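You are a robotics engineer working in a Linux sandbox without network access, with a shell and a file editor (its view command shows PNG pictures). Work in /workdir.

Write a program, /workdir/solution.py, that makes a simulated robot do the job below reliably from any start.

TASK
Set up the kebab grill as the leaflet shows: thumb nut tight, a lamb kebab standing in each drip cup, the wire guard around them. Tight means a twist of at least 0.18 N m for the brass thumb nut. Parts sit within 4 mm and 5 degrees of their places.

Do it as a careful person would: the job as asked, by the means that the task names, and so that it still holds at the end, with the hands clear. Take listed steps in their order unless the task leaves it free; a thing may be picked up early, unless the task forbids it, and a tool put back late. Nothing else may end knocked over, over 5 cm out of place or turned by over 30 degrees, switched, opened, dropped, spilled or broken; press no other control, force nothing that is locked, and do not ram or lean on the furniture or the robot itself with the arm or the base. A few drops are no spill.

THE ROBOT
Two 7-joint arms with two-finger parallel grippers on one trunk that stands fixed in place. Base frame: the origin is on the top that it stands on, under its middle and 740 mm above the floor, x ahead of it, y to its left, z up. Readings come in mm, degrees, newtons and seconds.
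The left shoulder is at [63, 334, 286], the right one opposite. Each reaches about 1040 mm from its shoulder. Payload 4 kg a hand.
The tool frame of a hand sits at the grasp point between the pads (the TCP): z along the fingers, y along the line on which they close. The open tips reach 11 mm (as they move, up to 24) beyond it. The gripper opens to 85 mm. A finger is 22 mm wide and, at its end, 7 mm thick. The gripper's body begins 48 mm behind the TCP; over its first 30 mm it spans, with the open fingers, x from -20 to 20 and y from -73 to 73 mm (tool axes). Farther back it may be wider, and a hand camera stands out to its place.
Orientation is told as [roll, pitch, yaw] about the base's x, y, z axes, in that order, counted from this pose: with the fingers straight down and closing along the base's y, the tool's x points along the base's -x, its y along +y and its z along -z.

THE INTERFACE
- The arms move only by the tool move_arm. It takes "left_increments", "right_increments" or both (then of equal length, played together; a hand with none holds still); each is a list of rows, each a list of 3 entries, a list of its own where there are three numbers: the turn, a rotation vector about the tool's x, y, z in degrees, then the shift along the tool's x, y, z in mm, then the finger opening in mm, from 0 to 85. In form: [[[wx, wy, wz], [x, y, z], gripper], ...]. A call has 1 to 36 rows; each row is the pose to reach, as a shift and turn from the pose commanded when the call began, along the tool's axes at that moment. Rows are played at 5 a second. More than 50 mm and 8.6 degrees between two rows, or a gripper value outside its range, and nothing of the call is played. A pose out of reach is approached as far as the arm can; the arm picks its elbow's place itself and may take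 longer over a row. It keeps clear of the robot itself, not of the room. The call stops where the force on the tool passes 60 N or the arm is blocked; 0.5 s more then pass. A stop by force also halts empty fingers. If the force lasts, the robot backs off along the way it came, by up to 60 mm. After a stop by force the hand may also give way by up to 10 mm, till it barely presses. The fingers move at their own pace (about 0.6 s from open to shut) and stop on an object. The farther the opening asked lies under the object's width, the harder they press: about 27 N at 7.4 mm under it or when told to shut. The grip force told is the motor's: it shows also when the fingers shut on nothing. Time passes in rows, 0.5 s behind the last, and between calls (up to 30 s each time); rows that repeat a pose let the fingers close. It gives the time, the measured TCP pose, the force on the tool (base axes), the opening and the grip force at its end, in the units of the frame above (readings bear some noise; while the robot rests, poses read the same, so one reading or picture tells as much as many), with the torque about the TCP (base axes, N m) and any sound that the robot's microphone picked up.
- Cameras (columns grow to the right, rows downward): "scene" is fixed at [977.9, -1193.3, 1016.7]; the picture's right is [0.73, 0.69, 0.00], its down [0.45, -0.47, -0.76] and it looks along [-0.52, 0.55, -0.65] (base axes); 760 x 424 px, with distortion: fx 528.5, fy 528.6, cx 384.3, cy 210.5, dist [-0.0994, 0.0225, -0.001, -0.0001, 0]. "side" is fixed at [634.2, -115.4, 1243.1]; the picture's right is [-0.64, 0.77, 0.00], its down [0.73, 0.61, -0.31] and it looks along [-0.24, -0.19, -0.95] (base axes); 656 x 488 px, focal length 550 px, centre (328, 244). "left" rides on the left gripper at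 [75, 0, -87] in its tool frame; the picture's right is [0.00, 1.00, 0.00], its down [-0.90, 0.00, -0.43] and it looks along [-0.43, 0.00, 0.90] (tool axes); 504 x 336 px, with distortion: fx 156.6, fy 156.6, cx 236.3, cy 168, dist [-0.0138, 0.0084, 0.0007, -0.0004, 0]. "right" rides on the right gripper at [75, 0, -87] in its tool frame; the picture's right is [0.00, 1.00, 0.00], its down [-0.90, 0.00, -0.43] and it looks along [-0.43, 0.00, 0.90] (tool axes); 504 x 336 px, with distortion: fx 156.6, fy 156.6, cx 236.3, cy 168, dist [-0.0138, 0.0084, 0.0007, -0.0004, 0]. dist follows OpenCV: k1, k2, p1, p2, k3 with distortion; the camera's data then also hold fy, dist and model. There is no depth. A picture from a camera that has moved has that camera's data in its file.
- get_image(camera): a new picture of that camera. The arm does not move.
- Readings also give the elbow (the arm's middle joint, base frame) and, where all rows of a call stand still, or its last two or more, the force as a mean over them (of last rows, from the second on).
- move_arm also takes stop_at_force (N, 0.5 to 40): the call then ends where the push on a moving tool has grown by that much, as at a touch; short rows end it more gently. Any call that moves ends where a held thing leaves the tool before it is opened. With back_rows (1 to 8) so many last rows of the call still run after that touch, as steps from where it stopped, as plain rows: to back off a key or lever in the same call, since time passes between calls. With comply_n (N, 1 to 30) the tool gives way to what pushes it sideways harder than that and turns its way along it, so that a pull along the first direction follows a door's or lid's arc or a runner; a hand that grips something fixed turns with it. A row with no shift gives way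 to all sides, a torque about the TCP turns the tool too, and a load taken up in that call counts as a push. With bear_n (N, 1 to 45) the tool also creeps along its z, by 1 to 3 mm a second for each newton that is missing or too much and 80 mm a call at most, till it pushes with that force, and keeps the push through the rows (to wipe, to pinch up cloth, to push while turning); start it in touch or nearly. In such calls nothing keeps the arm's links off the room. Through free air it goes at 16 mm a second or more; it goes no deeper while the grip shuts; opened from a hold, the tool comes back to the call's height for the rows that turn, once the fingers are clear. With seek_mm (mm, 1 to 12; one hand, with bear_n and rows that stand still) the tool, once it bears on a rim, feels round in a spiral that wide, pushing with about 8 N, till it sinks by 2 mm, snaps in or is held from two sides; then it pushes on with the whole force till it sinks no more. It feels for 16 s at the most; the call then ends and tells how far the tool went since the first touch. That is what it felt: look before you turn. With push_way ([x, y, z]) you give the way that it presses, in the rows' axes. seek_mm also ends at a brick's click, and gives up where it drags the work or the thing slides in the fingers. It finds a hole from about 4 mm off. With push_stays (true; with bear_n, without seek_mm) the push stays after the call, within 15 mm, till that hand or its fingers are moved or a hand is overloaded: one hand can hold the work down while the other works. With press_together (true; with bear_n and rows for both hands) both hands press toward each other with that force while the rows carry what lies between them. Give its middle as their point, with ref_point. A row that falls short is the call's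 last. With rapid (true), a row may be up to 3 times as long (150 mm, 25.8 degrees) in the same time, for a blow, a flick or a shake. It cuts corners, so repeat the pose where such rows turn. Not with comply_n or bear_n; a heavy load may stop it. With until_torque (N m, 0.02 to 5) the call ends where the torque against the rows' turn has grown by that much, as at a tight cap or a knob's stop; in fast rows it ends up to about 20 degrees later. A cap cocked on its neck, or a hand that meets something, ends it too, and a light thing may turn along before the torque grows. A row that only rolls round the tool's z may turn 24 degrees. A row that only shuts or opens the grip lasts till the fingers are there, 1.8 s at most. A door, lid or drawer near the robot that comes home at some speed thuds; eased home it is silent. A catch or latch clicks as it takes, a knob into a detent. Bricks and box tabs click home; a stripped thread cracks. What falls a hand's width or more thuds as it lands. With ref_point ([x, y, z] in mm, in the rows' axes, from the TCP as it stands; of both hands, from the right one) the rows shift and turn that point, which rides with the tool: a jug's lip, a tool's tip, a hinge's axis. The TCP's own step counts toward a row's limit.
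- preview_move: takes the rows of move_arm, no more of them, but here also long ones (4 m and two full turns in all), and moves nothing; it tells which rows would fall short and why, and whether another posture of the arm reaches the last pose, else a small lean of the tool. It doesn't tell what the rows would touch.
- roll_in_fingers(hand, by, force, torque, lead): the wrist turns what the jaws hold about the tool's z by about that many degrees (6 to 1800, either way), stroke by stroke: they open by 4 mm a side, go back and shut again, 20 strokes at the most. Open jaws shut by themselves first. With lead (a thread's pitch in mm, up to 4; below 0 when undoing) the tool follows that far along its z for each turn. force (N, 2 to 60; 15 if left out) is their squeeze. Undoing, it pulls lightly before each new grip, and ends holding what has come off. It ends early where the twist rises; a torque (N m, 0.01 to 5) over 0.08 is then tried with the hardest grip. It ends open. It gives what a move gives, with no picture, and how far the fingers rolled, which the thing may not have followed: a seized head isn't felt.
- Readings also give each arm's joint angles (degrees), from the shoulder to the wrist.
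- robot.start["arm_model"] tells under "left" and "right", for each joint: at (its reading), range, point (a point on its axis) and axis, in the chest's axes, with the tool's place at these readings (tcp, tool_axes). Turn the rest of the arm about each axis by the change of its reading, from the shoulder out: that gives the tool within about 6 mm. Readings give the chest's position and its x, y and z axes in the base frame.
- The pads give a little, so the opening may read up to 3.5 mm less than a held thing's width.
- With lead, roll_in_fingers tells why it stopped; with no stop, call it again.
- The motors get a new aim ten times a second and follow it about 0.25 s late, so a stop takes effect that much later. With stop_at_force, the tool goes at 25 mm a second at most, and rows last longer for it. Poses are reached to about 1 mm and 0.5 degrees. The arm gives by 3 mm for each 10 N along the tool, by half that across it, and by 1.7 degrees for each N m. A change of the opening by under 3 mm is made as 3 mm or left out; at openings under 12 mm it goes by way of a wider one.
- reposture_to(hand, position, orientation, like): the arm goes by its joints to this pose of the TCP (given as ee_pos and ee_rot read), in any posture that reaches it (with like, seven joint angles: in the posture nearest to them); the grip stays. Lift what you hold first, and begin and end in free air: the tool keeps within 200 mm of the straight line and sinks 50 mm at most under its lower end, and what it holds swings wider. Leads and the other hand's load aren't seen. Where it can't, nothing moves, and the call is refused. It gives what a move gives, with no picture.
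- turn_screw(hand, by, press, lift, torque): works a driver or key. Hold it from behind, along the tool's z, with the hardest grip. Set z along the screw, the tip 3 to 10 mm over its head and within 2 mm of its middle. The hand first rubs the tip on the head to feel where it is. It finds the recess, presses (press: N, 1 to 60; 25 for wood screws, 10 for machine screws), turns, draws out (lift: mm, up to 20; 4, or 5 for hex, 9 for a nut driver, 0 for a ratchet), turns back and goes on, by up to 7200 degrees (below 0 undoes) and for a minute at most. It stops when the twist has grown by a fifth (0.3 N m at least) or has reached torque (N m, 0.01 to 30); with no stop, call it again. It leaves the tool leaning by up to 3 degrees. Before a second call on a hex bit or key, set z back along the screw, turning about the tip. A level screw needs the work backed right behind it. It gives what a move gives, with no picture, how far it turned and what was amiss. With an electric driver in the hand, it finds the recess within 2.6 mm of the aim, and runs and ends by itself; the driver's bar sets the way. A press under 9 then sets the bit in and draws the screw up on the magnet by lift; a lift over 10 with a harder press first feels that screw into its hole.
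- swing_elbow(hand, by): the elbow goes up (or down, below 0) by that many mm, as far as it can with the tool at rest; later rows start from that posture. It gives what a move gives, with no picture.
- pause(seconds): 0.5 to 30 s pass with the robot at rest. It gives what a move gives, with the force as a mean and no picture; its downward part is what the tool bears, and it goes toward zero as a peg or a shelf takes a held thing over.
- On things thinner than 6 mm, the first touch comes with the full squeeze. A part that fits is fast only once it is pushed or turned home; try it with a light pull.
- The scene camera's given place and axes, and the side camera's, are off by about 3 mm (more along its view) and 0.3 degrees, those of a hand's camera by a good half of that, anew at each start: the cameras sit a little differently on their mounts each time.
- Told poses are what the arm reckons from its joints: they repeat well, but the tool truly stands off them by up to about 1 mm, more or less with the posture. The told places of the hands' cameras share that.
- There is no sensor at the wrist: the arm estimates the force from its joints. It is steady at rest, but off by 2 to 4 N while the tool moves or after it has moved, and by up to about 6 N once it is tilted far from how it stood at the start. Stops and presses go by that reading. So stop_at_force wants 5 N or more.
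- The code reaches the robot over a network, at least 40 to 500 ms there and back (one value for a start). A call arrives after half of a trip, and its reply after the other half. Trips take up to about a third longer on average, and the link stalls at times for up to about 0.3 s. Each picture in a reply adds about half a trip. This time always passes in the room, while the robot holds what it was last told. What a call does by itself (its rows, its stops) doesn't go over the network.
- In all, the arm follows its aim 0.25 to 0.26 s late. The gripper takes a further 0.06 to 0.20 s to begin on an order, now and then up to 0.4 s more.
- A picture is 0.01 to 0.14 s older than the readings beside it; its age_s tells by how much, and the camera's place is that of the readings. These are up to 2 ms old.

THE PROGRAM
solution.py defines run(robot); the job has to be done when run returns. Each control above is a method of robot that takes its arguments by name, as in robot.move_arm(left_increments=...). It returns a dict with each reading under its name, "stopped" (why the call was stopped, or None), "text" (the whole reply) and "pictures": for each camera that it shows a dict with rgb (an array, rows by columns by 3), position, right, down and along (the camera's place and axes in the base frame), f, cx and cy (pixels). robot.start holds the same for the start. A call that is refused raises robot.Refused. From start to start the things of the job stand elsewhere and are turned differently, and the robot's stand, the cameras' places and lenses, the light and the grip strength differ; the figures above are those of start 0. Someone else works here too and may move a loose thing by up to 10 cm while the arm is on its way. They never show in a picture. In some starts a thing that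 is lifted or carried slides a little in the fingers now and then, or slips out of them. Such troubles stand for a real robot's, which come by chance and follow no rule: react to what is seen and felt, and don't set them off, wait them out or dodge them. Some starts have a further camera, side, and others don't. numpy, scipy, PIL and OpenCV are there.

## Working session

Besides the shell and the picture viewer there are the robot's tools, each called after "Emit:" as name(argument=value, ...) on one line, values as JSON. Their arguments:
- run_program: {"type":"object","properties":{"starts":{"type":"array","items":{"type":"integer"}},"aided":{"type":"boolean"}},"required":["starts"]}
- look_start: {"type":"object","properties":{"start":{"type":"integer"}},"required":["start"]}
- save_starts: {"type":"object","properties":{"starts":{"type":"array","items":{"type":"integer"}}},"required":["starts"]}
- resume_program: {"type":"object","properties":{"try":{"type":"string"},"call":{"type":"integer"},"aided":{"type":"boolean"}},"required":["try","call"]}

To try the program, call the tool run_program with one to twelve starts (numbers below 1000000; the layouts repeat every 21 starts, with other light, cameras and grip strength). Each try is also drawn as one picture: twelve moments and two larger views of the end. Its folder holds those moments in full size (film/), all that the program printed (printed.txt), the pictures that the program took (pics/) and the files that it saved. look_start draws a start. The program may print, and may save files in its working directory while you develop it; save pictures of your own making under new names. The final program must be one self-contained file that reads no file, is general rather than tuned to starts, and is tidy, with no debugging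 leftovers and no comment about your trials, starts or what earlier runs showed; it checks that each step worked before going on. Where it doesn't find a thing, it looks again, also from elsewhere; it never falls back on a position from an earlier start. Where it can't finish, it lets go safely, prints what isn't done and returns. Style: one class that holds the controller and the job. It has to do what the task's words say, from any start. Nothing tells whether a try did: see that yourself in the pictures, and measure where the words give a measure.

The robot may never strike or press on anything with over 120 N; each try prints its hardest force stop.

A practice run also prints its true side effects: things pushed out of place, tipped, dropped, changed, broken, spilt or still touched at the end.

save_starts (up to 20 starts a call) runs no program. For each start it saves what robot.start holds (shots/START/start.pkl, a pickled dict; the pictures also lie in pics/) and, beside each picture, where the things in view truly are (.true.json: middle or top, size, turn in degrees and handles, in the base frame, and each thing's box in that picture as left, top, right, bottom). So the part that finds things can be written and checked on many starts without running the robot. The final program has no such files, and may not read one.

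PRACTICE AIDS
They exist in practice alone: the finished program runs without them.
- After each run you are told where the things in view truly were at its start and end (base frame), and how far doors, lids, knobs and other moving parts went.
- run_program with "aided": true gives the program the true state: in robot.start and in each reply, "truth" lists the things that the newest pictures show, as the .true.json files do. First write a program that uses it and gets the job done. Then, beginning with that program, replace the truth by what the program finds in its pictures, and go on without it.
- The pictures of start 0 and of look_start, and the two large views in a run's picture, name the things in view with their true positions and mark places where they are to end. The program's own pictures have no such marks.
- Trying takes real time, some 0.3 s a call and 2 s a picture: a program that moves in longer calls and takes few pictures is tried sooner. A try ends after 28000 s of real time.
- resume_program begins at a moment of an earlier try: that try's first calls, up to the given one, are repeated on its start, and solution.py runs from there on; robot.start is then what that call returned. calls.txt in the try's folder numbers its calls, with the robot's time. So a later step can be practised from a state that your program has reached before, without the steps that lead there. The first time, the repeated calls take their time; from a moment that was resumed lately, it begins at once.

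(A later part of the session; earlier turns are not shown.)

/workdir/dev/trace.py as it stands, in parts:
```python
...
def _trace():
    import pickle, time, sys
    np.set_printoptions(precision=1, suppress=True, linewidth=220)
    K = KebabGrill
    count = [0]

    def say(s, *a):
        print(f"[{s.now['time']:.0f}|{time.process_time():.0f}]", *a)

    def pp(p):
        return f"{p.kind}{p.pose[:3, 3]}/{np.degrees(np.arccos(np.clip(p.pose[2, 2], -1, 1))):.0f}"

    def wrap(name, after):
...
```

Emit:
run_program(starts=[1,0,2,3,5,12], aided=true)

```text
start 1: the program ran to its end; ended at 1278 s after 491 calls; force stops 0; side effects: none; picture: runs/023_start1/film.png
truly, at the start (base frame, mm): orange grill base middle [295.0, -300.0, 102.0], turned 90.0 degrees; ceramic ring middle [194.0, -484.0, 9.0], turned -20.0 degrees; glass tube middle [186.0, -611.0, 65.0], turned 93.0 degrees; tube cap middle [282.0, -503.0, 17.0], turned 93.0 degrees; drip cup middle [400.0, -792.0, 17.0], turned 35.0 degrees; lamb kebab middle [433.0, -129.0, 100.0], turned 90.0 degrees; drip cup middle [463.0, -644.0, 27.0], turned -145.0 degrees; lamb kebab middle [373.0, -132.0, 100.0], turned 140.0 degrees; drip cup middle [425.0, -553.0, 27.0], turned 90.0 degrees; lamb kebab middle [313.0, -129.0, 100.0], turned -170.0 degrees; drip cup middle [487.0, -486.0, 18.0], turned 163.0 degrees; lamb kebab middle [257.0, -133.0, 100.0], turned -120.0 degrees; drip cup middle [296.0, -703.0, 27.0], turned 84.0 degrees; lamb kebab middle [407.0, -81.0, 100.0], turned -70.0 degrees; drip cup middle [246.0, -794.0, 17.0], turned -96.0 degrees; lamb kebab middle [347.0, -77.0, 100.0], turned -20.0 degrees
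truly, at the end (base frame, mm): orange grill base middle [295.0, -300.0, 102.0], turned 90.0 degrees; ceramic ring middle [295.0, -301.0, 56.0], turned -84.0 degrees; glass tube middle [293.0, -301.0, 123.0], turned 114.0 degrees; tube cap middle [294.0, -301.0, 189.0], turned 124.0 degrees; drip cup middle [233.0, -271.0, 65.0], turned -67.0 degrees; lamb kebab middle [433.0, -129.0, 100.0], turned 90.0 degrees; drip cup middle [463.0, -644.0, 27.0], turned -145.0 degrees; lamb kebab middle [373.0, -132.0, 100.0], turned 140.0 degrees; drip cup middle [425.0, -553.0, 27.0], turned 90.0 degrees; lamb kebab middle [313.0, -129.0, 100.0], turned -170.0 degrees; drip cup middle [487.0, -486.0, 18.0], turned 163.0 degrees; lamb kebab middle [257.0, -133.0, 100.0], turned -120.0 degrees; drip cup middle [296.0, -703.0, 27.0], turned 84.0 degrees; lamb kebab middle [407.0, -81.0, 100.0], turned -70.0 degrees; drip cup middle [270.0, -508.0, 27.0], turned -29.0 degrees; lamb kebab middle [347.0, -77.0, 100.0], turned -20.0 degrees
 stopped in row 5 (left hand) !! HIGH
[1138|38] hold 82 foot moved [-0.4 -0.1 -0.3] turned [0. 0. 0.] 28
[1138|38] target [-4.2  2.8  0. ] shows 2.47
[1141|38] lower height 33.9 op 12.1 F [1.4, 1.3, -0.2] stop stopped in row 3 (left hand) !! HIGH
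[1158|38] seek ['the left tool went since the first touch: [0.4, 0.0, -0.5]'] op 12.1 F [-2.7, 1.9, 5.6] stop 
[1160|38] lower height 33.5 op 12.1 F [-0.8, 1.6, -1.6] stop stopped in row 5 (left hand !! HIGH
[1161|38] !! put raised RuntimeError('the cup does not go into its place')
[1175|39] lower height -0.5 op 12.1 F [2.4, -0.6, 0.7] stop stopped in row 7 (left hand) 
[1178|39] -- set_aside 82
[1178|39] -- recover 82
[1178|39] == choose cup[ 271.3 -509.6    9.5]/0 seat 3 final left score 12.3 lean 38
[1180|39] examine [83] cup[ 271.6 -509.2   10. ]/0 moved [0.2 0.4 0.5] [96.] 
[1183|39] examine [83, 84] cup[ 271.2 -509.2   10. ]/0 moved [-0.4  0.   0. ] [94. 82.] 
[1194|39] take ok op 12.1 F [1.3, -1.1, -1.8] stop 
[1200|40] hold 85 foot moved [ 0.9 -0.5  0.7] turned [0. 0. 0.] 30
[1200|40] target [ 3.4 -4.8  0. ] shows 2.57
[1203|40] lower height 33.5 op 12.1 F [2.3, 0.1, -0.7] stop stopped in row 2 (left hand) !! HIGH
[1204|40] hold 86 foot moved [-1.2  0.2 -0.9] turned [0. 0. 0.] 22
[1204|40] target [0.1 1.2 0. ] shows 2.34
[1209|40] lower height 33.9 op 12.1 F [1.7, -0.7, -1.4] stop stopped in row 3 (left hand !! HIGH
[1226|40] seek ['the left tool went since the first touch: [1.3, -0.8, -0.2]'] op 12.1 F [1.9, 1.5, 7.2] stop 
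[1228|40] lower height 33.6 op 12.1 F [2.1, 1.0, 0.8] stop stopped in row 5 (left hand): !! HIGH
[1229|40] hold 87 foot moved [ 0.7 -0.3  0.6] turned [0. 0. 0.] 27
[1229|40] target [-4.7 -1.3  0. ] shows 2.41
[1234|40] lower height 33.8 op 12.1 F [-1.3, 2.3, 0.5] stop stopped in row 3 (left hand) !! HIGH
[1251|40] seek ['the left tool went since the first touch: [1.1, -0.2, -0.3]'] op 12.1 F [-1.9, 0.1, 5.7] stop 
[1252|40] lower height 33.4 op 12.1 F [-0.9, 0.1, -0.3] stop stopped in row 4 (left hand !! HIGH
[1254|40] !! put raised RuntimeError('the cup does not go into its place')
[1267|41] lower height -0.6 op 12.1 F [1.6, 1.3, 1.6] stop stopped in row 5 (left hand): 
[1270|41] -- set_aside 87
[1270|41] -- recover 87
[1270|41] !! install raised RuntimeError('the cup is not in its place: the cup does not go into its place')
Not done: 6 cup, 7 kebab, 1 guard (the cup is not in its place: the cup does not go into its place)
[1278|41] END ring:0 tube:0 cap:0 nut:0 cup:6 kebab:7 guard:1

start 0: the program ran to its end; ended at 545 s after 179 calls; force stops 0; side effects: none; picture: runs/023_start0/film.png
truly, at the start (base frame, mm): orange grill base middle [245.0, -250.0, 102.0], turned 90.0 degrees; ceramic ring middle [215.0, -429.0, 19.0], turned 90.0 degrees; glass tube middle [215.0, -651.0, 75.0], turned 90.0 degrees; tube cap middle [141.0, -486.0, 7.0], turned -152.0 degrees; drip cup middle [381.0, -707.0, 18.0], turned 43.0 degrees; lamb kebab middle [383.0, -79.0, 100.0], turned 90.0 degrees; drip cup middle [418.0, -583.0, 27.0], turned -111.0 degrees; lamb kebab middle [323.0, -82.0, 100.0], turned 140.0 degrees; drip cup middle [375.0, -503.0, 27.0], turned 90.0 degrees; lamb kebab middle [263.0, -79.0, 100.0], turned -170.0 degrees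; drip cup middle [455.0, -317.0, 17.0], turned -89.0 degrees; lamb kebab middle [207.0, -83.0, 100.0], turned -120.0 degrees; drip cup middle [298.0, -682.0, 27.0], turned -149.0 degrees; lamb kebab middle [357.0, -31.0, 100.0], turned -70.0 degrees; drip cup middle [131.0, -666.0, 17.0], turned -108.0 degrees; lamb kebab middle [297.0, -27.0, 100.0], turned -20.0 degrees
truly, at the end (base frame, mm): orange grill base middle [241.0, -247.0, 102.0], turned 94.0 degrees; ceramic ring middle [241.0, -247.0, 56.0], turned 165.0 degrees; glass tube middle [239.0, -247.0, 123.0], turned -66.0 degrees; tube cap middle [241.0, -248.0, 189.0], turned -37.0 degrees; drip cup middle [381.0, -707.0, 18.0], turned 43.0 degrees; lamb kebab middle [383.0, -79.0, 100.0], turned 90.0 degrees; drip cup middle [418.0, -583.0, 27.0], turned -111.0 degrees; lamb kebab middle [323.0, -82.0, 100.0], turned 140.0 degrees; drip cup middle [375.0, -503.0, 27.0], turned 90.0 degrees; lamb kebab middle [263.0, -79.0, 100.0], turned -170.0 degrees; drip cup middle [455.0, -317.0, 17.0], turned -89.0 degrees; lamb kebab middle [207.0, -83.0, 100.0], turned -120.0 degrees; drip cup middle [298.0, -682.0, 27.0], turned -149.0 degrees; lamb kebab middle [357.0, -31.0, 100.0], turned -70.0 degrees; drip cup middle [131.0, -666.0, 17.0], turned -108.0 degrees; lamb kebab middle [297.0, -27.0, 100.0], turned -20.0 degrees
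cap slipped out')
[203|21] !! take raised RuntimeError('the cap slipped out')
[212|22] parts (array([ 293.8, -540.5]), 0) kebab[208.1 -85.3  10. ]/0:1.18 kebab[298.6 -26.3  10. ]/0:1.04 kebab[236.2 -26.   10. ]/0:1.04 kebab[357.9 -34.1  10. ]/0:1.03 kebab[320.9 -83.2  10. ]/0:1.00 kebab[380.1 -78.   10. ]/0:0.95 kebab[260.6 -78.2  10. ]/0:0.91 cup[ 297.1 -684.2    9.5]/3:0.77 cup[ 295.6 -503.     8. ]/3:0.75 cup[ 379.9 -707.4    1.4]/2:0.73 cup[ 418.5 -583.7    8.2]/2:0.72 cup[ 454.7 -318.1    0.2]/1:0.69 cup[ 374.6 -503.9    9.2]/0:0.68 cup[ 128.2 -666.5    0. ]/3:0.65 nut[ 162.4 -733.3   -0.8]/7:0.64 guard[277.8 191.2  -0.7]/1:0.57 cap[ 139.8 -485.6    0.4]/2:0.92
[212|22] -- search 37
[212|22] -- recover 37
[212|22] == choose cap[ 139.8 -485.6    0.4]/2 seat None final right score 13.0 lean 30
[216|22] examine [38] cap[ 139.8 -486.2    0. ]/0 moved [ 0.  -0.7 -0.4] [97.] 
[217|22] examine [38, 39] cap[ 139.6 -486.2    0. ]/0 moved [-0.3  0.1  0. ] [96. 93.] 
[224|22] take ok op 49.6 F [-4.2, -1.4, -2.2] stop 
[230|22] hold 40 foot moved [-0.9 -0.4  0.5] turned [0. 0. 0.] 69
[230|23] target [-0.5 -0.4  0. ] shows 3.29
[238|23] lower height -0.0 op 49.6 F [-1.9, -2.0, 1.0] stop stopped in row 5 (right han 
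[240|23] seated 41 cap[ 244.2 -251.1  182. ]/0 [53.] 
[240|23] == choose nut[ 162.4 -733.3   -0.8]/7 seat None final right score 11.9 lean 15
[248|23] examine [42] nut[ 163.  -731.6    0. ]/0 moved [0.7 1.7 0.8] [89.] 
[250|23] examine [42, 43] nut[ 163.  -731.6    0. ]/0 moved [-0.  0.  0.] [89. 90.] 
[257|23] take ok op 29.6 F [-3.3, -0.5, -0.2] stop 
[263|23] hold 44 foot moved [ 0.3 -0.1 -0.1] turned [0. 0. 0.] 72
[263|23] target [-0.1  0.1  0. ] shows 3.41
[270|23] lower height 0.9 op 29.3 F [0.6, -4.5, 1.4] stop stopped in row 9 (right hand 
[288|23] seek ['the right tool went since the first touch: [-4.2, 2.1, -1.4]'] op 27.5 F [-1.3, -1.5, 7.0] stop 
[289|23] lower height -0.5 op 28.1 F [-1.7, -2.2, 1.5] stop stopped in row 3 (right han 
[509|24] tight [242.1, -248.0, 227.4] 1.0
[511|24] seated 45 nut[ 240.7 -247.7  196. ]/0 [79.] 
[511|54] !! choose raised RuntimeError('no hand gets a grip on a cup')
[511|54] -- recover 45
[511|81] !! choose raised RuntimeError('no hand gets a grip on a cup')
[511|81] !! install raised RuntimeError('the cup is not in its place: no hand gets a grip on a cup')
Not done: 7 cup, 7 kebab, 1 guard (the cup is not in its place: no hand gets a grip on a cup)
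[546|81] END ring:0 tube:0 cap:0 nut:0 cup:7 kebab:7 guard:1

start 2: the program ran to its end; ended at 168 s after 95 calls; force stops 0; side effects: none; picture: runs/023_start2/film.png
truly, at the start (base frame, mm): orange grill base middle [243.0, -292.0, 102.0], turned 89.0 degrees; ceramic ring middle [145.0, -490.0, 14.0], turned 110.0 degrees; glass tube middle [245.0, -841.0, 23.0], turned 180.0 degrees; tube cap middle [223.0, -524.0, 17.0], turned -95.0 degrees; drip cup middle [404.0, -757.0, 21.0], turned 179.0 degrees; lamb kebab middle [383.0, -129.0, 100.0], turned 90.0 degrees; drip cup middle [417.0, -627.0, 27.0], turned -69.0 degrees; lamb kebab middle [323.0, -132.0, 100.0], turned 140.0 degrees; drip cup middle [375.0, -553.0, 27.0], turned 90.0 degrees; lamb kebab middle [263.0, -129.0, 100.0], turned -170.0 degrees; drip cup middle [450.0, -313.0, 17.0], turned -48.0 degrees; lamb kebab middle [207.0, -133.0, 100.0], turned -120.0 degrees; drip cup middle [321.0, -639.0, 27.0], turned 62.0 degrees; lamb kebab middle [357.0, -81.0, 100.0], turned -70.0 degrees; drip cup middle [156.0, -613.0, 22.0], turned -175.0 degrees; lamb kebab middle [297.0, -77.0, 100.0], turned -20.0 degrees
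truly, at the end (base frame, mm): orange grill base middle [243.0, -292.0, 102.0], turned 89.0 degrees; ceramic ring middle [243.0, -292.0, 57.0], turned 60.0 degrees; glass tube middle [245.0, -841.0, 23.0], turned 180.0 degrees; tube cap middle [223.0, -524.0, 17.0], turned -95.0 degrees; drip cup middle [404.0, -757.0, 21.0], turned 179.0 degrees; lamb kebab middle [383.0, -129.0, 100.0], turned 90.0 degrees; drip cup middle [417.0, -627.0, 27.0], turned -69.0 degrees; lamb kebab middle [323.0, -132.0, 100.0], turned 140.0 degrees; drip cup middle [375.0, -553.0, 27.0], turned 90.0 degrees; lamb kebab middle [263.0, -129.0, 100.0], turned -170.0 degrees; drip cup middle [450.0, -313.0, 17.0], turned -48.0 degrees; lamb kebab middle [207.0, -133.0, 100.0], turned -120.0 degrees; drip cup middle [321.0, -639.0, 27.0], turned 62.0 degrees; lamb kebab middle [357.0, -81.0, 100.0], turned -70.0 degrees; drip cup middle [156.0, -613.0, 22.0], turned -175.0 degrees; lamb kebab middle [297.0, -77.0, 100.0], turned -20.0 degrees
[14|2] grill [ 240.6 -293.1    0. ] -0.8
[28|3] cal right 4 [-0.3 -1.8 -0.1] [ 243.2 -292.8    0. ] -0.8
[49|3] cal left 4 [ 0.3 -1.4 -0.2] [ 243.4 -290.9    0. ] -0.7
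[93|16] parts (array([ 294.4, -589.9]), 0) kebab[ 208.9 -135.1   10. ]/0:1.27 kebab[236.9 -75.4  10. ]/0:1.20 kebab[299.4 -76.1  10. ]/0:1.19 kebab[358.4 -83.9  10. ]/0:1.18 kebab[ 380.8 -127.9   10. ]/0:1.16 kebab[ 321.7 -132.7   10. ]/0:1.10 kebab[ 261.4 -127.8   10. ]/0:1.00 cap[ 223.  -524.4   10. ]/2:0.92 nut[ 212.6 -760.6   -0.9]/3:0.88 tube[ 244.7 -905.2   22.8]/89:0.85 ring[ 146.4 -490.5    5.7]/11:0.84 cup[ 321.6 -638.9    9.1]/2:0.81 cup[ 295.1 -552.5    8.5]/3:0.81 cup[ 416.8 -628.2    8.6]/1:0.77 cup[ 374.3 -553.8    8.7]/1:0.77 cup[ 450.2 -313.3   -2.3]/1:0.76 guard[262.5 174.6   0.7]/2:0.59 cup[ 403.7 -751.8    2.8]/22:0.49 cup[ 162.5 -612.4    6.8]/25:0.45
[93|16] -- survey 25
[93|16] == choose ring[ 146.4 -490.5    5.7]/11 seat None final right score 9.8 lean 40
[109|16] examine [26] ring[ 145.8 -490.5    4. ]/11 moved [-0.6 -0.  -1.7] [100.] 
[110|16] examine [26, 27] ring[ 145.8 -490.6    4.1]/11 moved [-0.  -0.1  0.2] [100.  95.] 
[118|16] take ok op 49.9 F [-0.5, 1.0, 0.3] stop 
[123|17] hold 28 foot moved [-1.6  0.1  1.4] turned [0. 0. 0.] 67
[123|17] target [-0.5 -1.8  0. ] shows 3.36
[130|17] lower height 129.3 op 49.9 F [-0.9, 0.3, 4.2] stop stopped in row 5 (right hand !! HIGH
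[131|17] hold 29 foot moved [ 0.4 -0.2 -0.3] turned [0. 0. 0.] 67
[131|17] target [-0.3 -1.8  0. ] shows 3.73
[138|17] lower height 129.3 op 49.9 F [-0.5, 1.9, 2.6] stop stopped in row 5 (right hand !! HIGH
[147|17] seek ['the right tool went since the first touch: [-2.1, 2.5, -80.3]'] op 49.6 F [-0.3, -0.4, 3.3] stop 
[156|17] lower height -0.4 op 49.6 F [0.4, 0.8, 2.8] stop stopped in row 19 (right hand 
[160|17] seated 30 ring[ 240.8 -290.3   47.6]/1 [45.] 
[160|19] !! choose raised RuntimeError('no hand gets a grip on a tube')
[160|19] -- recover 30
[160|21] !! choose raised RuntimeError('no hand gets a grip on a tube')
[160|21] !! install raised RuntimeError('the tube is not in its place: no hand gets a grip on a tube')
Not done: 1 tube, 1 cap, 1 nut, 7 cup, 7 kebab, 1 guard (the tube is not in its place: no hand gets a grip on a tube)
[168|21] END ring:0 tube:1 cap:1 nut:1 cup:7 kebab:7 guard:1

start 3: the program ran to its end; ended at 312 s after 154 calls; force stops 0; side effects: none; picture: runs/023_start3/film.png
truly, at the start (base frame, mm): orange grill base middle [195.0, 150.0, 102.0], turned 90.0 degrees; ceramic ring middle [165.0, -29.0, 19.0], turned 90.0 degrees; glass tube middle [204.0, -246.0, 75.0], turned -99.0 degrees; tube cap middle [165.0, -103.0, 17.0], turned 90.0 degrees; drip cup middle [273.0, -268.0, 27.0], turned 82.0 degrees; lamb kebab middle [333.0, 321.0, 100.0], turned 90.0 degrees; drip cup middle [222.0, -350.0, 17.0], turned 28.0 degrees; lamb kebab middle [273.0, 318.0, 100.0], turned 140.0 degrees; drip cup middle [325.0, -103.0, 27.0], turned 90.0 degrees; lamb kebab middle [213.0, 321.0, 100.0], turned -170.0 degrees; drip cup middle [403.0, -72.0, 17.0], turned 38.0 degrees; lamb kebab middle [157.0, 317.0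, 100.0], turned -120.0 degrees; drip cup middle [85.0, -162.0, 17.0], turned 118.0 degrees; lamb kebab middle [307.0, 369.0, 100.0], turned -70.0 degrees; drip cup middle [245.0, -177.0, 27.0], turned 90.0 degrees; lamb kebab middle [247.0, 373.0, 100.0], turned -20.0 degrees
truly, at the end (base frame, mm): orange grill base middle [195.0, 150.0, 102.0], turned 90.0 degrees; ceramic ring middle [196.0, 150.0, 57.0], turned 11.0 degrees; glass tube middle [196.0, 150.0, 123.0], turned -159.0 degrees; tube cap middle [195.0, 150.0, 189.0], turned -134.0 degrees; drip cup middle [273.0, -268.0, 27.0], turned 82.0 degrees; lamb kebab middle [333.0, 321.0, 100.0], turned 90.0 degrees; drip cup middle [222.0, -350.0, 17.0], turned 28.0 degrees; lamb kebab middle [273.0, 318.0, 100.0], turned 140.0 degrees; drip cup middle [325.0, -103.0, 27.0], turned 90.0 degrees; lamb kebab middle [213.0, 321.0, 100.0], turned -170.0 degrees; drip cup middle [403.0, -72.0, 17.0], turned 38.0 degrees; lamb kebab middle [157.0, 317.0, 100.0], turned -120.0 degrees; drip cup middle [85.0, -162.0, 17.0], turned 118.0 degrees; lamb kebab middle [307.0, 369.0, 100.0], turned -70.0 degrees; drip cup middle [245.0, -177.0, 27.0], turned 90.0 degrees; lamb kebab middle [247.0, 373.0, 100.0], turned -20.0 degrees
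4    8.1]/1:0.72 tube[ 205.3 -246.5   10.1]/0:0.61 guard[178.5 593.8   0.1]/1:0.56
[159|15] -- survey 25
[159|15] == choose ring[165.1 -29.   10.5]/2 seat None final right score 8.8 lean 40
[175|15] examine [26] ring[164.9 -30.   10. ]/0 moved [-0.2 -1.1 -0.5] [96.] 
[178|15] examine [26, 27] ring[164.7 -30.1  10. ]/0 moved [-0.1 -0.1  0. ] [95. 96.] 
[186|15] take ok op 51.4 F [0.4, 0.9, -1.0] stop 
[191|16] hold 28 foot moved [-0.6  0.9  0.5] turned [0. 0. 0.] 65
[191|16] target [-1.4 -0.5  0. ] shows 3.13
[212|16] lower height -0.0 op 51.4 F [-0.7, 0.9, 3.1] stop stopped in row 18 (right han 
[216|16] seated 29 ring[194.1 150.2  48. ]/0 [53.] 
[216|16] == choose tube[ 205.3 -246.5   10.1]/0 seat None final right score 14.3 lean 15
[222|16] examine [30] tube[ 203.4 -247.    10. ]/0 moved [-2.  -0.4 -0.1] [79.] 
[224|16] examine [30, 31] tube[ 203.4 -247.    10. ]/0 moved [ 0.1 -0.   0. ] [79. 80.] 
[232|16] take ok op 44.8 F [-0.8, -0.4, -1.7] stop 
[236|17] hold 32 foot moved [-0.1  0.7  0. ] turned [0. 0. 0.] 59
[236|17] target [-1.2 -0.7  0. ] shows 4.04
[250|17] lower height 0.1 op 44.8 F [1.0, 1.6, 0.5] stop stopped in row 14 (right hand 
[253|17] seated 33 tube[194.2 149.6  58.1]/0 [70.] 
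solution.py:1464: RuntimeWarning: invalid value encountered in arccos
  wrap('choose', lambda s, r, pre, k, g: say(s, '== choose', pp(r[0]), 'seat', g.seat, 'final' if r[1].final else f'RELAY {r[1].pose[:3, 3]}', r[2].hand, f'score {r[2].score:.1f} lean {np.degrees(np.arccos(-r[2].put[2, 2])):.0f}'))
[253|17] == choose cap[ 165.2 -103.4   10.7]/1 seat None final left score 15.4 lean nan
[268|17] examine [34] cap[ 165.8 -105.6    8.1]/12 moved [ 0.6 -2.2 -2.6] [98.] 
[271|17] examine [34, 35] cap[ 165.6 -103.3   10. ]/0 moved [-0.2  2.3  1.9] [89. 95.] 
[281|17] take ok op 50.0 F [-1.0, 1.6, -0.9] stop 
[287|17] hold 36 foot moved [ 1.4  0.6 -0.4] turned [0. 0. 0.] 78
[287|17] target [0.1 0.2 0. ] shows 3.99
[298|17] lower height 0.4 op 49.6 F [0.6, -0.7, 1.4] stop stopped in row 4 (left hand) 
[301|18] seated 37 cap[195.9 149.8 182.4]/0 [74.] 
[301|20] !! choose raised RuntimeError('no hand gets a grip on a nut')
[301|20] -- recover 37
[301|22] !! choose raised RuntimeError('no hand gets a grip on a nut')
[301|22] !! install raised RuntimeError('the nut is not in its place: no hand gets a grip on a nut')
Not done: 1 nut, 7 cup, 7 kebab, 1 guard (the nut is not in its place: no hand gets a grip on a nut)
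[312|22] END ring:0 tube:0 cap:0 nut:1 cup:7 kebab:7 guard:1

start 5: the program ran to its end; ended at 1066 s after 434 calls; force stops 0; side effects: none; picture: runs/023_start5/film.png
truly, at the start (base frame, mm): orange grill base middle [245.0, 0.0, 102.0], turned 90.0 degrees; ceramic ring middle [215.0, -179.0, 19.0], turned 90.0 degrees; glass tube middle [274.0, -487.0, 65.0], turned -142.0 degrees; tube cap middle [152.0, -268.0, 9.0], turned 178.0 degrees; drip cup middle [401.0, -390.0, 27.0], turned -177.0 degrees; lamb kebab middle [383.0, 171.0, 100.0], turned 90.0 degrees; drip cup middle [372.0, -493.0, 17.0], turned 128.0 degrees; lamb kebab middle [323.0, 168.0, 100.0], turned 140.0 degrees; drip cup middle [375.0, -253.0, 27.0], turned 90.0 degrees; lamb kebab middle [263.0, 171.0, 100.0], turned -170.0 degrees; drip cup middle [436.0, -151.0, 21.0], turned -103.0 degrees; lamb kebab middle [207.0, 167.0, 100.0], turned -120.0 degrees; drip cup middle [279.0, -397.0, 27.0], turned 94.0 degrees; lamb kebab middle [357.0, 219.0, 100.0], turned -70.0 degrees; drip cup middle [176.0, -341.0, 27.0], turned -175.0 degrees; lamb kebab middle [297.0, 223.0, 100.0], turned -20.0 degrees
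truly, at the end (base frame, mm): orange grill base middle [245.0, 0.0, 102.0], turned 90.0 degrees; ceramic ring middle [244.0, -1.0, 56.0], turned -89.0 degrees; glass tube middle [244.0, -1.0, 123.0], turned 116.0 degrees; tube cap middle [245.0, -1.0, 189.0], turned -148.0 degrees; drip cup middle [229.0, 65.0, 65.0], turned 24.0 degrees; lamb kebab middle [383.0, 171.0, 100.0], turned 90.0 degrees; drip cup middle [231.0, -67.0, 65.0], turned 168.0 degrees; lamb kebab middle [323.0, 168.0, 100.0], turned 140.0 degrees; drip cup middle [288.0, 53.0, 65.0], turned 18.0 degrees; lamb kebab middle [263.0, 171.0, 100.0], turned -170.0 degrees; drip cup middle [312.0, -1.0, 65.0], turned 60.0 degrees; lamb kebab middle [207.0, 167.0, 100.0], turned -120.0 degrees; drip cup middle [184.0, -29.0, 65.0], turned -89.0 degrees; lamb kebab middle [357.0, 219.0, 100.0], turned -70.0 degrees; drip cup middle [288.0, -54.0, 65.0], turned 145.0 degrees; lamb kebab middle [297.0, 223.0, 100.0], turned -20.0 degrees
ore 15.9 lean 15
[1022|34] examine [85] kebab[208.3 166.4  10. ]/0 moved [1.2 1.3 0. ] [28.] !! MISSING
[1022|34] take !! FAILED op 24.3 F [-0.3, 0.9, -2.0] stop 
[1028|34] parts (array([ 294.3, -289.9]), 0) kebab[236.9 226.2  10. ]/0:1.07 kebab[299.2 225.9  10. ]/0:1.06 kebab[358.6 218.1  10. ]/0:1.04 kebab[320.8 167.1  10. ]/0:1.02 kebab[381.  173.2  10. ]/0:0.97 kebab[261.3 172.9  10. ]/0:0.89 guard[253.2 489.4   0.4]/1:0.60 kebab[285. 179.  10.]/0:0.86 kebab[207.4 165.   10. ]/0:1.20
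[1028|34] -- search 87
[1028|34] == choose kebab[207.4 165.   10. ]/0 seat 2 final right score 15.9 lean 15
[1033|34] examine [88] kebab[208.  166.3  10. ]/0 moved [0.6 1.3 0. ] [28.] !! MISSING
[1033|34] take !! FAILED op 24.3 F [1.2, -1.2, -0.8] stop 
[1039|35] parts (array([ 294.3, -289.9]), 0) kebab[236.9 226.2  10. ]/0:1.07 kebab[299.2 225.9  10. ]/0:1.06 kebab[358.6 218.1  10. ]/0:1.04 kebab[320.8 167.1  10. ]/0:1.02 kebab[381.  173.2  10. ]/0:0.97 kebab[261.3 172.9  10. ]/0:0.89 guard[253.2 489.4   0.4]/1:0.60 kebab[285. 179.  10.]/0:0.86 kebab[207.2 165.2  10. ]/0:1.18
[1039|35] -- search 90
[1039|35] == choose kebab[207.2 165.2  10. ]/0 seat 2 final right score 15.9 lean 15
[1043|35] examine [91] kebab[208.2 166.1  10. ]/0 moved [0.9 0.9 0. ] [28.] !! MISSING
[1043|35] take !! FAILED op 24.3 F [-0.3, -0.6, -0.7] stop 
[1049|36] parts (array([ 294.3, -289.9]), 0) kebab[236.9 226.2  10. ]/0:1.07 kebab[299.2 225.9  10. ]/0:1.06 kebab[358.6 218.1  10. ]/0:1.04 kebab[320.8 167.1  10. ]/0:1.02 kebab[381.  173.2  10. ]/0:0.97 kebab[261.3 172.9  10. ]/0:0.89 guard[253.2 489.4   0.4]/1:0.60 kebab[285. 179.  10.]/0:0.86 kebab[207.5 165.   10. ]/0:1.16
[1049|36] -- search 93
[1049|36] == choose kebab[207.5 165.   10. ]/0 seat 2 final right score 15.9 lean 15
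[1054|36] examine [94] kebab[208.2 166.3  10. ]/0 moved [0.6 1.3 0. ] [28.] !! MISSING
[1054|36] take !! FAILED op 24.3 F [-0.2, 0.6, -1.6] stop 
[1060|37] parts (array([ 294.3, -289.9]), 0) kebab[236.9 226.2  10. ]/0:1.07 kebab[299.2 225.9  10. ]/0:1.06 kebab[358.6 218.1  10. ]/0:1.04 kebab[320.8 167.1  10. ]/0:1.02 kebab[381.  173.2  10. ]/0:0.97 kebab[261.3 172.9  10. ]/0:0.89 guard[253.2 489.4   0.4]/1:0.60 kebab[285. 179.  10.]/0:0.86 kebab[207.3 165.1  10. ]/0:1.17
[1060|37] -- search 96
[1060|37] !! install raised RuntimeError('the kebab is not in its place: it was not found')
Not done: 7 kebab, 1 guard (the kebab is not in its place: it was not found)
[1066|37] END ring:0 tube:0 cap:0 nut:0 cup:0 kebab:7 guard:1

start 12: the program ran to its end; ended at 985 s after 466 calls; force stops 0; side effects: none; picture: runs/023_start12/film.png
truly, at the start (base frame, mm): orange grill base middle [245.0, 600.0, 102.0], turned 90.0 degrees; ceramic ring middle [215.0, 421.0, 19.0], turned 90.0 degrees; glass tube middle [242.0, 56.0, 22.0], turned 180.0 degrees; tube cap middle [176.0, 334.0, 17.0], turned -160.0 degrees; drip cup middle [351.0, 197.0, 27.0], turned 145.0 degrees; lamb kebab middle [383.0, 771.0, 100.0], turned 90.0 degrees; drip cup middle [375.0, 273.0, 27.0], turned 90.0 degrees; lamb kebab middle [323.0, 768.0, 100.0], turned 140.0 degrees; drip cup middle [375.0, 347.0, 27.0], turned 90.0 degrees; lamb kebab middle [263.0, 771.0, 100.0], turned -170.0 degrees; drip cup middle [437.0, 369.0, 18.0], turned -15.0 degrees; lamb kebab middle [207.0, 767.0, 100.0], turned -120.0 degrees; drip cup middle [328.0, 127.0, 17.0], turned -170.0 degrees; lamb kebab middle [357.0, 819.0, 100.0], turned -70.0 degrees; drip cup middle [295.0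, 273.0, 27.0], turned 90.0 degrees; lamb kebab middle [297.0, 823.0, 100.0], turned -20.0 degrees
truly, at the end (base frame, mm): orange grill base middle [245.0, 600.0, 102.0], turned 90.0 degrees; ceramic ring middle [246.0, 599.0, 56.0], turned 50.0 degrees; glass tube middle [247.0, 600.0, 123.0], turned -96.0 degrees; tube cap middle [246.0, 600.0, 189.0], turned 111.0 degrees; drip cup middle [184.0, 630.0, 65.0], turned -101.0 degrees; lamb kebab middle [383.0, 771.0, 100.0], turned 90.0 degrees; drip cup middle [289.0, 547.0, 65.0], turned 162.0 degrees; lamb kebab middle [323.0, 768.0, 100.0], turned 140.0 degrees; drip cup middle [229.0, 667.0, 65.0], turned -100.0 degrees; lamb kebab middle [263.0, 771.0, 100.0], turned -170.0 degrees; drip cup middle [297.0, 651.0, 71.0], turned -80.0 degrees; lamb kebab middle [207.0, 767.0, 100.0], turned -120.0 degrees; drip cup middle [231.0, 533.0, 65.0], turned -108.0 degrees; lamb kebab middle [357.0, 819.0, 100.0], turned -70.0 degrees; drip cup middle [314.0, 601.0, 65.0], turned 171.0 degrees; lamb kebab middle [297.0, 823.0, 100.0], turned -20.0 degrees
b[210.  764.9  10. ]/0:1.19
[944|39] -- search 97
[944|39] == choose kebab[210.  764.9  10. ]/0 seat 5 final left score 15.9 lean 15
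[948|39] examine [98] kebab[209.3 763.3  10. ]/0 moved [-0.7 -1.5  0. ] [39.] !! MISSING
[948|39] take !! FAILED op 25.2 F [0.5, -1.7, -1.3] stop 
[954|40] parts (array([358.3, 512.8]), 1) kebab[359.7 816.8  10. ]/0:1.17 kebab[238.  825.2  10. ]/0:1.13 kebab[300.5 824.4  10. ]/0:1.11 kebab[322.5 767.9  10. ]/0:1.07 kebab[381.9 772.9  10. ]/0:1.02 kebab[262.3 773.1  10. ]/0:1.00 guard[ 277.8 1034.3    0.3]/0:0.52 kebab[209.9 765.   10. ]/0:1.18
[954|40] -- search 100
[954|40] == choose kebab[209.9 765.   10. ]/0 seat 5 final left score 15.9 lean 15
[957|40] examine [101] kebab[209.1 764.2  10. ]/0 moved [-0.9 -0.7  0. ] [56.] !! MISSING
[957|40] take !! FAILED op 25.2 F [-0.6, -1.0, -1.8] stop 
[963|40] parts (array([358.3, 512.8]), 1) kebab[359.7 816.8  10. ]/0:1.17 kebab[238.  825.2  10. ]/0:1.13 kebab[300.5 824.4  10. ]/0:1.11 kebab[322.5 767.9  10. ]/0:1.07 kebab[381.9 772.9  10. ]/0:1.02 kebab[262.3 773.1  10. ]/0:1.00 guard[ 277.8 1034.3    0.3]/0:0.52 kebab[210.  764.8  10. ]/0:1.20
[963|40] -- search 103
[963|40] == choose kebab[210.  764.8  10. ]/0 seat 5 final left score 15.9 lean 15
[967|40] examine [104] kebab[209.1 763.7  10. ]/0 moved [-0.9 -1.1  0. ] [44.] !! MISSING
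[967|40] take !! FAILED op 25.2 F [-1.1, -0.4, -1.9] stop 
[972|41] parts (array([358.3, 512.8]), 1) kebab[359.7 816.8  10. ]/0:1.17 kebab[238.  825.2  10. ]/0:1.13 kebab[300.5 824.4  10. ]/0:1.11 kebab[322.5 767.9  10. ]/0:1.07 kebab[381.9 772.9  10. ]/0:1.02 kebab[262.3 773.1  10. ]/0:1.00 guard[ 277.8 1034.3    0.3]/0:0.52 kebab[209.6 765.1  10. ]/0:1.18
[972|41] -- search 106
[972|41] == choose kebab[209.6 765.1  10. ]/0 seat 5 final left score 15.9 lean 15
[976|41] examine [107] kebab[209.1 763.6  10. ]/0 moved [-0.5 -1.5  0. ] [49.] !! MISSING
[976|41] take !! FAILED op 25.2 F [0.2, -1.9, -1.3] stop 
[983|41] parts (array([358.3, 512.8]), 1) kebab[359.7 816.8  10. ]/0:1.17 kebab[238.  825.2  10. ]/0:1.13 kebab[300.5 824.4  10. ]/0:1.11 kebab[322.5 767.9  10. ]/0:1.07 kebab[381.9 772.9  10. ]/0:1.02 kebab[262.3 773.1  10. ]/0:1.00 guard[ 277.8 1034.3    0.3]/0:0.52 kebab[209.9 765.1  10. ]/0:1.17
[983|41] -- search 109
[983|41] !! install raised RuntimeError('the kebab is not in its place: it was not found')
Not done: 7 kebab, 1 guard (the kebab is not in its place: it was not found)
[985|41] END ring:0 tube:0 cap:0 nut:0 cup:0 kebab:7 guard:1
```

```bash
cd /workdir && sed -i 's|        print(f"\[{s.now|        print(file=LOG, flush=True, *[f"[{s.now|; s|:.0f}\]", \*a)|:.0f}]", *a])|; s|    count = \[0\]|    count = [0]\n    LOG = open("log.txt", "w")|; s|np.arccos(-r\[2\].put\[2, 2\])|np.arccos(min(1, -r[2].put[2, 2]))|' dev/trace.py && sed -n 8,16p dev/trace.py; grep -h "!!\|choose\|seek\|tight" runs/023_start1/printed.txt | cut -c1-200 | head -32; echo; grep -h "!!\|choose\|seek\|tight" runs/023_start12/printed.txt | cut -c1-200 | head -30;  echo; grep -h "!!\|choose\|seek\|tight" runs/023_start5/printed.txt | cut -c1-200 | head -24; grep -m1 parts runs/023_start3/printed.txt
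```

```text
    count = [0]
    LOG = open("log.txt", "w")

    def say(s, *a):
        print(file=LOG, flush=True, *[f"[{s.now['time']:.0f}|{time.process_time():.0f}]", *a])

    def pp(p):
        return f"{p.kind}{p.pose[:3, 3]}/{np.degrees(np.arccos(np.clip(p.pose[2, 2], -1, 1))):.0f}"

[105|18] == choose ring[ 193.6 -485.5    0.1]/2 seat None final right score 9.7 lean 40
[145|19] lower height 122.4 op 50.8 F [-1.4, 1.6, 0.2] stop stopped in row 8 (right hand !! HIGH
[157|19] lower height 109.5 op 50.0 F [-3.8, 4.3, 0.7] stop stopped in row 13 (right han !! HIGH
[170|19] seek [] op 50.0 F [-3.2, 5.3, 1.7] stop 
[183|19] == choose tube[ 186.4 -612.4    0.5]/0 seat None final right score 15.2 lean 0
[221|20] == choose cap[ 281.7 -504.2    9.2]/3 seat None final right score 14.6 lean 15
[252|21] == choose nut[ 442.7 -722.9    9.4]/5 seat None final right score 13.1 lean 0
[281|21] lower height 5.1 op 27.5 F [-2.2, -0.1, -1.0] stop stopped in row 7 (right ha !! HIGH
[291|21] seek ['the right tool went since the first touch: [1.2, 0.5, -2.4]'] op 27.5 F [-3.2, 3.7, -2.7] stop stopped in row 3 (right hand): it sank and bears again, or is held from two sides; the co
[497|22] tight [295.9, -299.9, 224.5] 1.0
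[498|22] == choose cup[ 345.5 -552.8    7.9]/3 seat 4 final right score 10.7 lean 38
[536|23] == choose cup[ 401.1 -794.3   -0. ]/3 seat 3 final right score 9.2 lean 38
[584|25] seated 50 cup[ 234.2 -269.8   49.5]/0 [13.] !! NOT SEATED
[594|26] == choose cup[ 246.4 -796.3    1.3]/3 seat 3 final right score 9.2 lean 38
[635|27] lower height 33.2 op 13.9 F [0.4, -1.4, -2.8] stop stopped in row 2 (right han !! HIGH
[640|27] lower height 31.9 op 13.9 F [-2.4, 0.7, -1.9] stop stopped in row 3 (right han !! HIGH
[657|28] seek ['the right tool went since the first touch: [-0.8, -4.5, -2.2]'] op 12.1 F [0.8, 1.0, 5.2] stop 
[658|28] lower height 29.1 op 12.1 F [-0.9, 0.1, -0.6] stop stopped in row 3 (right han !! HIGH
[663|28] lower height 33.4 op 12.1 F [-1.8, 1.4, -1.7] stop stopped in row 3 (right han !! HIGH
[680|28] seek ['the right tool went since the first touch: [-1.4, -0.3, -0.2]'] op 12.1 F [2.2, 0.9, 5.0] stop 
[682|28] lower height 33.2 op 12.1 F [-0.3, 1.2, 0.1] stop stopped in row 2 (right hand !! HIGH
[683|28] !! put raised RuntimeError('the cup does not go into its place')
[703|28] == choose cup[ 267.3 -550.6    9.1]/0 seat 3 final right score 9.2 lean 38
[734|29] lower height 33.7 op 12.1 F [-1.4, 0.7, 0.6] stop stopped in row 2 (right hand !! HIGH
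[738|29] lower height 30.2 op 12.1 F [-0.6, 0.7, 0.3] stop stopped in row 3 (right hand !! HIGH
[756|29] seek ['the right tool went since the first touch: [-0.4, 0.1, -0.2]'] op 12.1 F [-1.4, -1.5, 3.9] stop 
[757|29] lower height 29.7 op 12.1 F [-2.9, 1.1, -2.3] stop stopped in row 4 (right han !! HIGH
[761|30] lower height 29.4 op 12.1 F [1.0, 0.7, -1.4] stop stopped in row 3 (right hand !! HIGH
[779|30] seek ['the right tool went since the first touch: [2.1, 1.0, -0.3]'] op 12.1 F [-3.1, 2.9, 4.1] stop 
[780|30] lower height 29.0 op 12.1 F [-0.7, 1.5, -1.1] stop stopped in row 3 (right han !! HIGH
[781|30] !! put raised RuntimeError('the cup does not go into its place')
[799|30] == choose cup[ 270.3 -510.7    6.2]/0 seat 3 final left score 12.3 lean 38

[74|18] == choose ring[216.6 421.5   8.6]/1 seat None final left score 9.7 lean 40
[124|19] == choose tube[243.7  -9.3  22.2]/89 seat None final right score 2.5 lean 65
[148|19] !! target raised RuntimeError('the grill is not where it was')
[148|19] !! put raised RuntimeError('the grill is not where it was')
[164|19] lower height 7.7 op 44.1 F [-0.8, 1.0, 0.8] stop stopped in row 4 (right hand !! HIGH
[166|20] == choose tube[222.3 241.7   7.7]/0 seat None final left score 14.5 lean 15
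[208|20] lower height 6.5 op 45.6 F [0.6, 0.8, -0.1] stop stopped in row 9 (left hand) !! HIGH
[216|20] lower height 6.4 op 45.6 F [0.5, -1.1, -0.7] stop stopped in row 9 (left hand !! HIGH
[221|20] seek ['the left tool went since the first touch: [0.5, 2.0, -7.1]'] op 45.6 F [0.7, -1.2, -0.8] stop stopped in row 3 (left hand): it sank and bears again, or is held from two sides; the comm
[225|21] == choose cap[176.5 334.1   8.9]/2 seat None final left score 10.4 lean 30
[253|21] lower height 20.8 op 49.1 F [0.5, 1.5, -1.2] stop stopped in row 10 (left hand !! HIGH
[261|22] lower height 20.8 op 49.1 F [1.2, -0.3, -0.5] stop stopped in row 10 (left han !! HIGH
[266|22] seek ['the left tool went since the first touch: [-2.1, 2.4, -22.3]'] op 49.1 F [0.2, 0.6, -1.7] stop stopped in row 3 (left hand): it sank and bears again, or is held from two sides; the com
[270|22] == choose nut[150.  241.8  -1.6]/9 seat None final left score 11.0 lean 30
[286|22] !! lift raised RuntimeError('the nut slipped out')
[286|22] !! take raised RuntimeError('the nut slipped out')
[309|24] == choose nut[130.  239.2  -5.7]/3 seat None final left score 0.9 lean 30
[341|24] lower height 3.0 op 27.5 F [0.4, 0.1, -2.4] stop stopped in row 9 (left hand) !! HIGH
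[352|24] seek ['the left tool went since the first touch: [-0.2, -2.5, -2.4]'] op 27.5 F [-0.7, 4.4, -2.6] stop stopped in row 3 (left hand): it sank and bears again, or is held from two sides; the co
[564|25] tight [245.8, 600.2, 224.2] 1.0
[565|25] == choose cup[330.2 125.   -0.6]/2 seat 5 final left score 15.0 lean 22
[592|25] == choose cup[296.7 346.6   7.8]/1 seat 4 final left score 15.3 lean 22
[628|26] lower height 6.1 op 14.1 F [-1.4, -1.3, 0.3] stop stopped in row 8 (left hand !! HIGH
[636|27] lower height 6.1 op 14.1 F [0.3, -2.0, -0.2] stop stopped in row 8 (left hand !! HIGH
[644|27] seek ['the left tool went since the first touch: [3.0, -2.7, -6.7]'] op 14.1 F [0.3, -2.3, -0.7] stop stopped in row 3 (left hand): it sank and bears again, or is held from two sides; the com
[648|27] == choose cup[376.  272.    8.4]/2 seat 6 final left score 15.9 lean 22
[683|28] == choose cup[353.1 195.5   8.5]/1 seat 3 final left score 15.7 lean 22
[725|29] == choose cup[296.5 272.6   7.7]/0 seat 0 final left score 15.8 lean 22
[754|29] lower height 5.4 op 13.7 F [-0.9, -3.2, -1.6] stop stopped in row 9 (left han !! HIGH
[762|30] lower height 5.3 op 13.7 F [0.6, -3.7, 0.3] stop stopped in row 10 (left hand !! HIGH

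[137|17] == choose ring[ 214.4 -177.5    8.7]/3 seat None final right score 7.8 lean 40
[209|18] == choose tube[ 273.8 -487.1    1.1]/0 seat None final right score 15.7 lean 0
[259|19] == choose cap[ 151.6 -267.2    1.8]/5 seat None final left score 3.4 lean 30
[312|21] == choose nut[ 134.2 -461.1   -0.7]/7 seat None final right score 11.0 lean 30
[358|22] seek ['the right tool went since the first touch: [-0.1, -0.4, -0.3]'] op 27.5 F [1.4, 2.5, -2.2] stop stopped in row 3 (right hand): it sank and bears again, or is held from two sides; the c
[588|22] tight [244.2, -0.4, 224.8] 0.0
[589|22] == choose cup[ 401.9 -391.3    8.7]/2 seat 2 final right score 15.6 lean 22
[632|23] lower height 5.2 op 12.0 F [-0.8, 1.0, -2.2] stop stopped in row 10 (right ha !! HIGH
[641|23] lower height 5.2 op 12.0 F [-1.1, 1.3, -0.5] stop stopped in row 10 (right ha !! HIGH
[658|23] seek ['the right tool went since the first touch: [0.6, -3.9, -0.8]'] op 12.5 F [-0.4, 4.3, 7.2] stop 
[663|24] == choose cup[ 372.  -494.5   -0.2]/3 seat 5 final right score 15.3 lean 22
[701|25] == choose cup[ 295.5 -252.7    8.3]/1 seat 3 final left score 14.5 lean 22
[752|26] lower height 5.2 op 12.5 F [0.7, -0.3, 0.2] stop stopped in row 9 (left hand) !! HIGH
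[762|26] lower height 5.3 op 12.0 F [0.9, 0.1, 0.0] stop stopped in row 10 (left hand) !! HIGH
[770|26] seek ['the left tool went since the first touch: [3.5, 0.4, -5.1]'] op 12.0 F [0.1, 0.9, 1.0] stop stopped in row 3 (left hand): it sank and bears again, or is held from two sides; the comm
[774|26] == choose cup[ 278.  -396.6    9. ]/1 seat 4 final left score 13.2 lean 38
[813|27] lower height 5.6 op 14.1 F [-0.8, 0.7, 1.1] stop stopped in row 9 (left hand) !! HIGH
[822|27] lower height 5.4 op 14.1 F [-0.2, 0.3, -0.1] stop stopped in row 10 (left han !! HIGH
[832|27] seek ['the left tool went since the first touch: [2.6, 2.3, -7.3]'] op 12.0 F [-0.8, 0.4, 1.1] stop stopped in row 3 (left hand): it sank and bears again, or is held from two sides; the comm
[837|27] == choose cup[ 375.  -253.7    9.6]/1 seat 1 final right score 15.9 lean 22
[878|28] == choose cup[ 172.9 -340.2    8.5]/6 seat 6 final left score 15.5 lean 22
[924|29] == choose cup[ 429.4 -149.8    6.3]/23 seat 0 final left score 14.2 lean 30
[966|30] == choose kebab[208.5 165.7  10. ]/0 seat 2 final left score 15.8 lean 15
[970|31] examine [73] kebab[208.2 166.8  10. ]/0 moved [-0.3  1.1  0. ] [50.] !! MISSING
[159|15] parts (array([ 307.1, -140.9]), 0) kebab[158.9 314.7  10. ]/0:1.22 kebab[186.5 374.3  10. ]/0:1.09 kebab[309.5 367.2  10. ]/0:1.05 kebab[211.1 321.9  10. ]/0:0.99 kebab[248.8 373.5  10. ]/0:0.99 cap[ 165.2 -103.4   10.7]/1:0.92 kebab[331.4 323.1  10. ]/0:0.88 kebab[272.  317.7  10. ]/0:0.85 ring[165.1 -29.   10.5]/2:0.83 nut[ 388.7 -160.3   -0.9]/1:0.81 cup[ 246.8 -177.5    9.1]/3:0.80 cup[ 222.3 -350.5    0.2]/1:0.79 cup[ 245.9 -102.     8.1]/2:0.76 cup[403.3 -72.4  -0.3]/1:0.76 cup[  84.2 -162.1    1.3]/3:0.75 cup[ 271.9 -268.2    9.4]/2:0.75 cup[ 325.6 -102.4    8.1]/1:0.72 tube[ 205.3 -246.5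   10.1]/0:0.61 guard[178.5 593.8   0.1]/1:0.56
```

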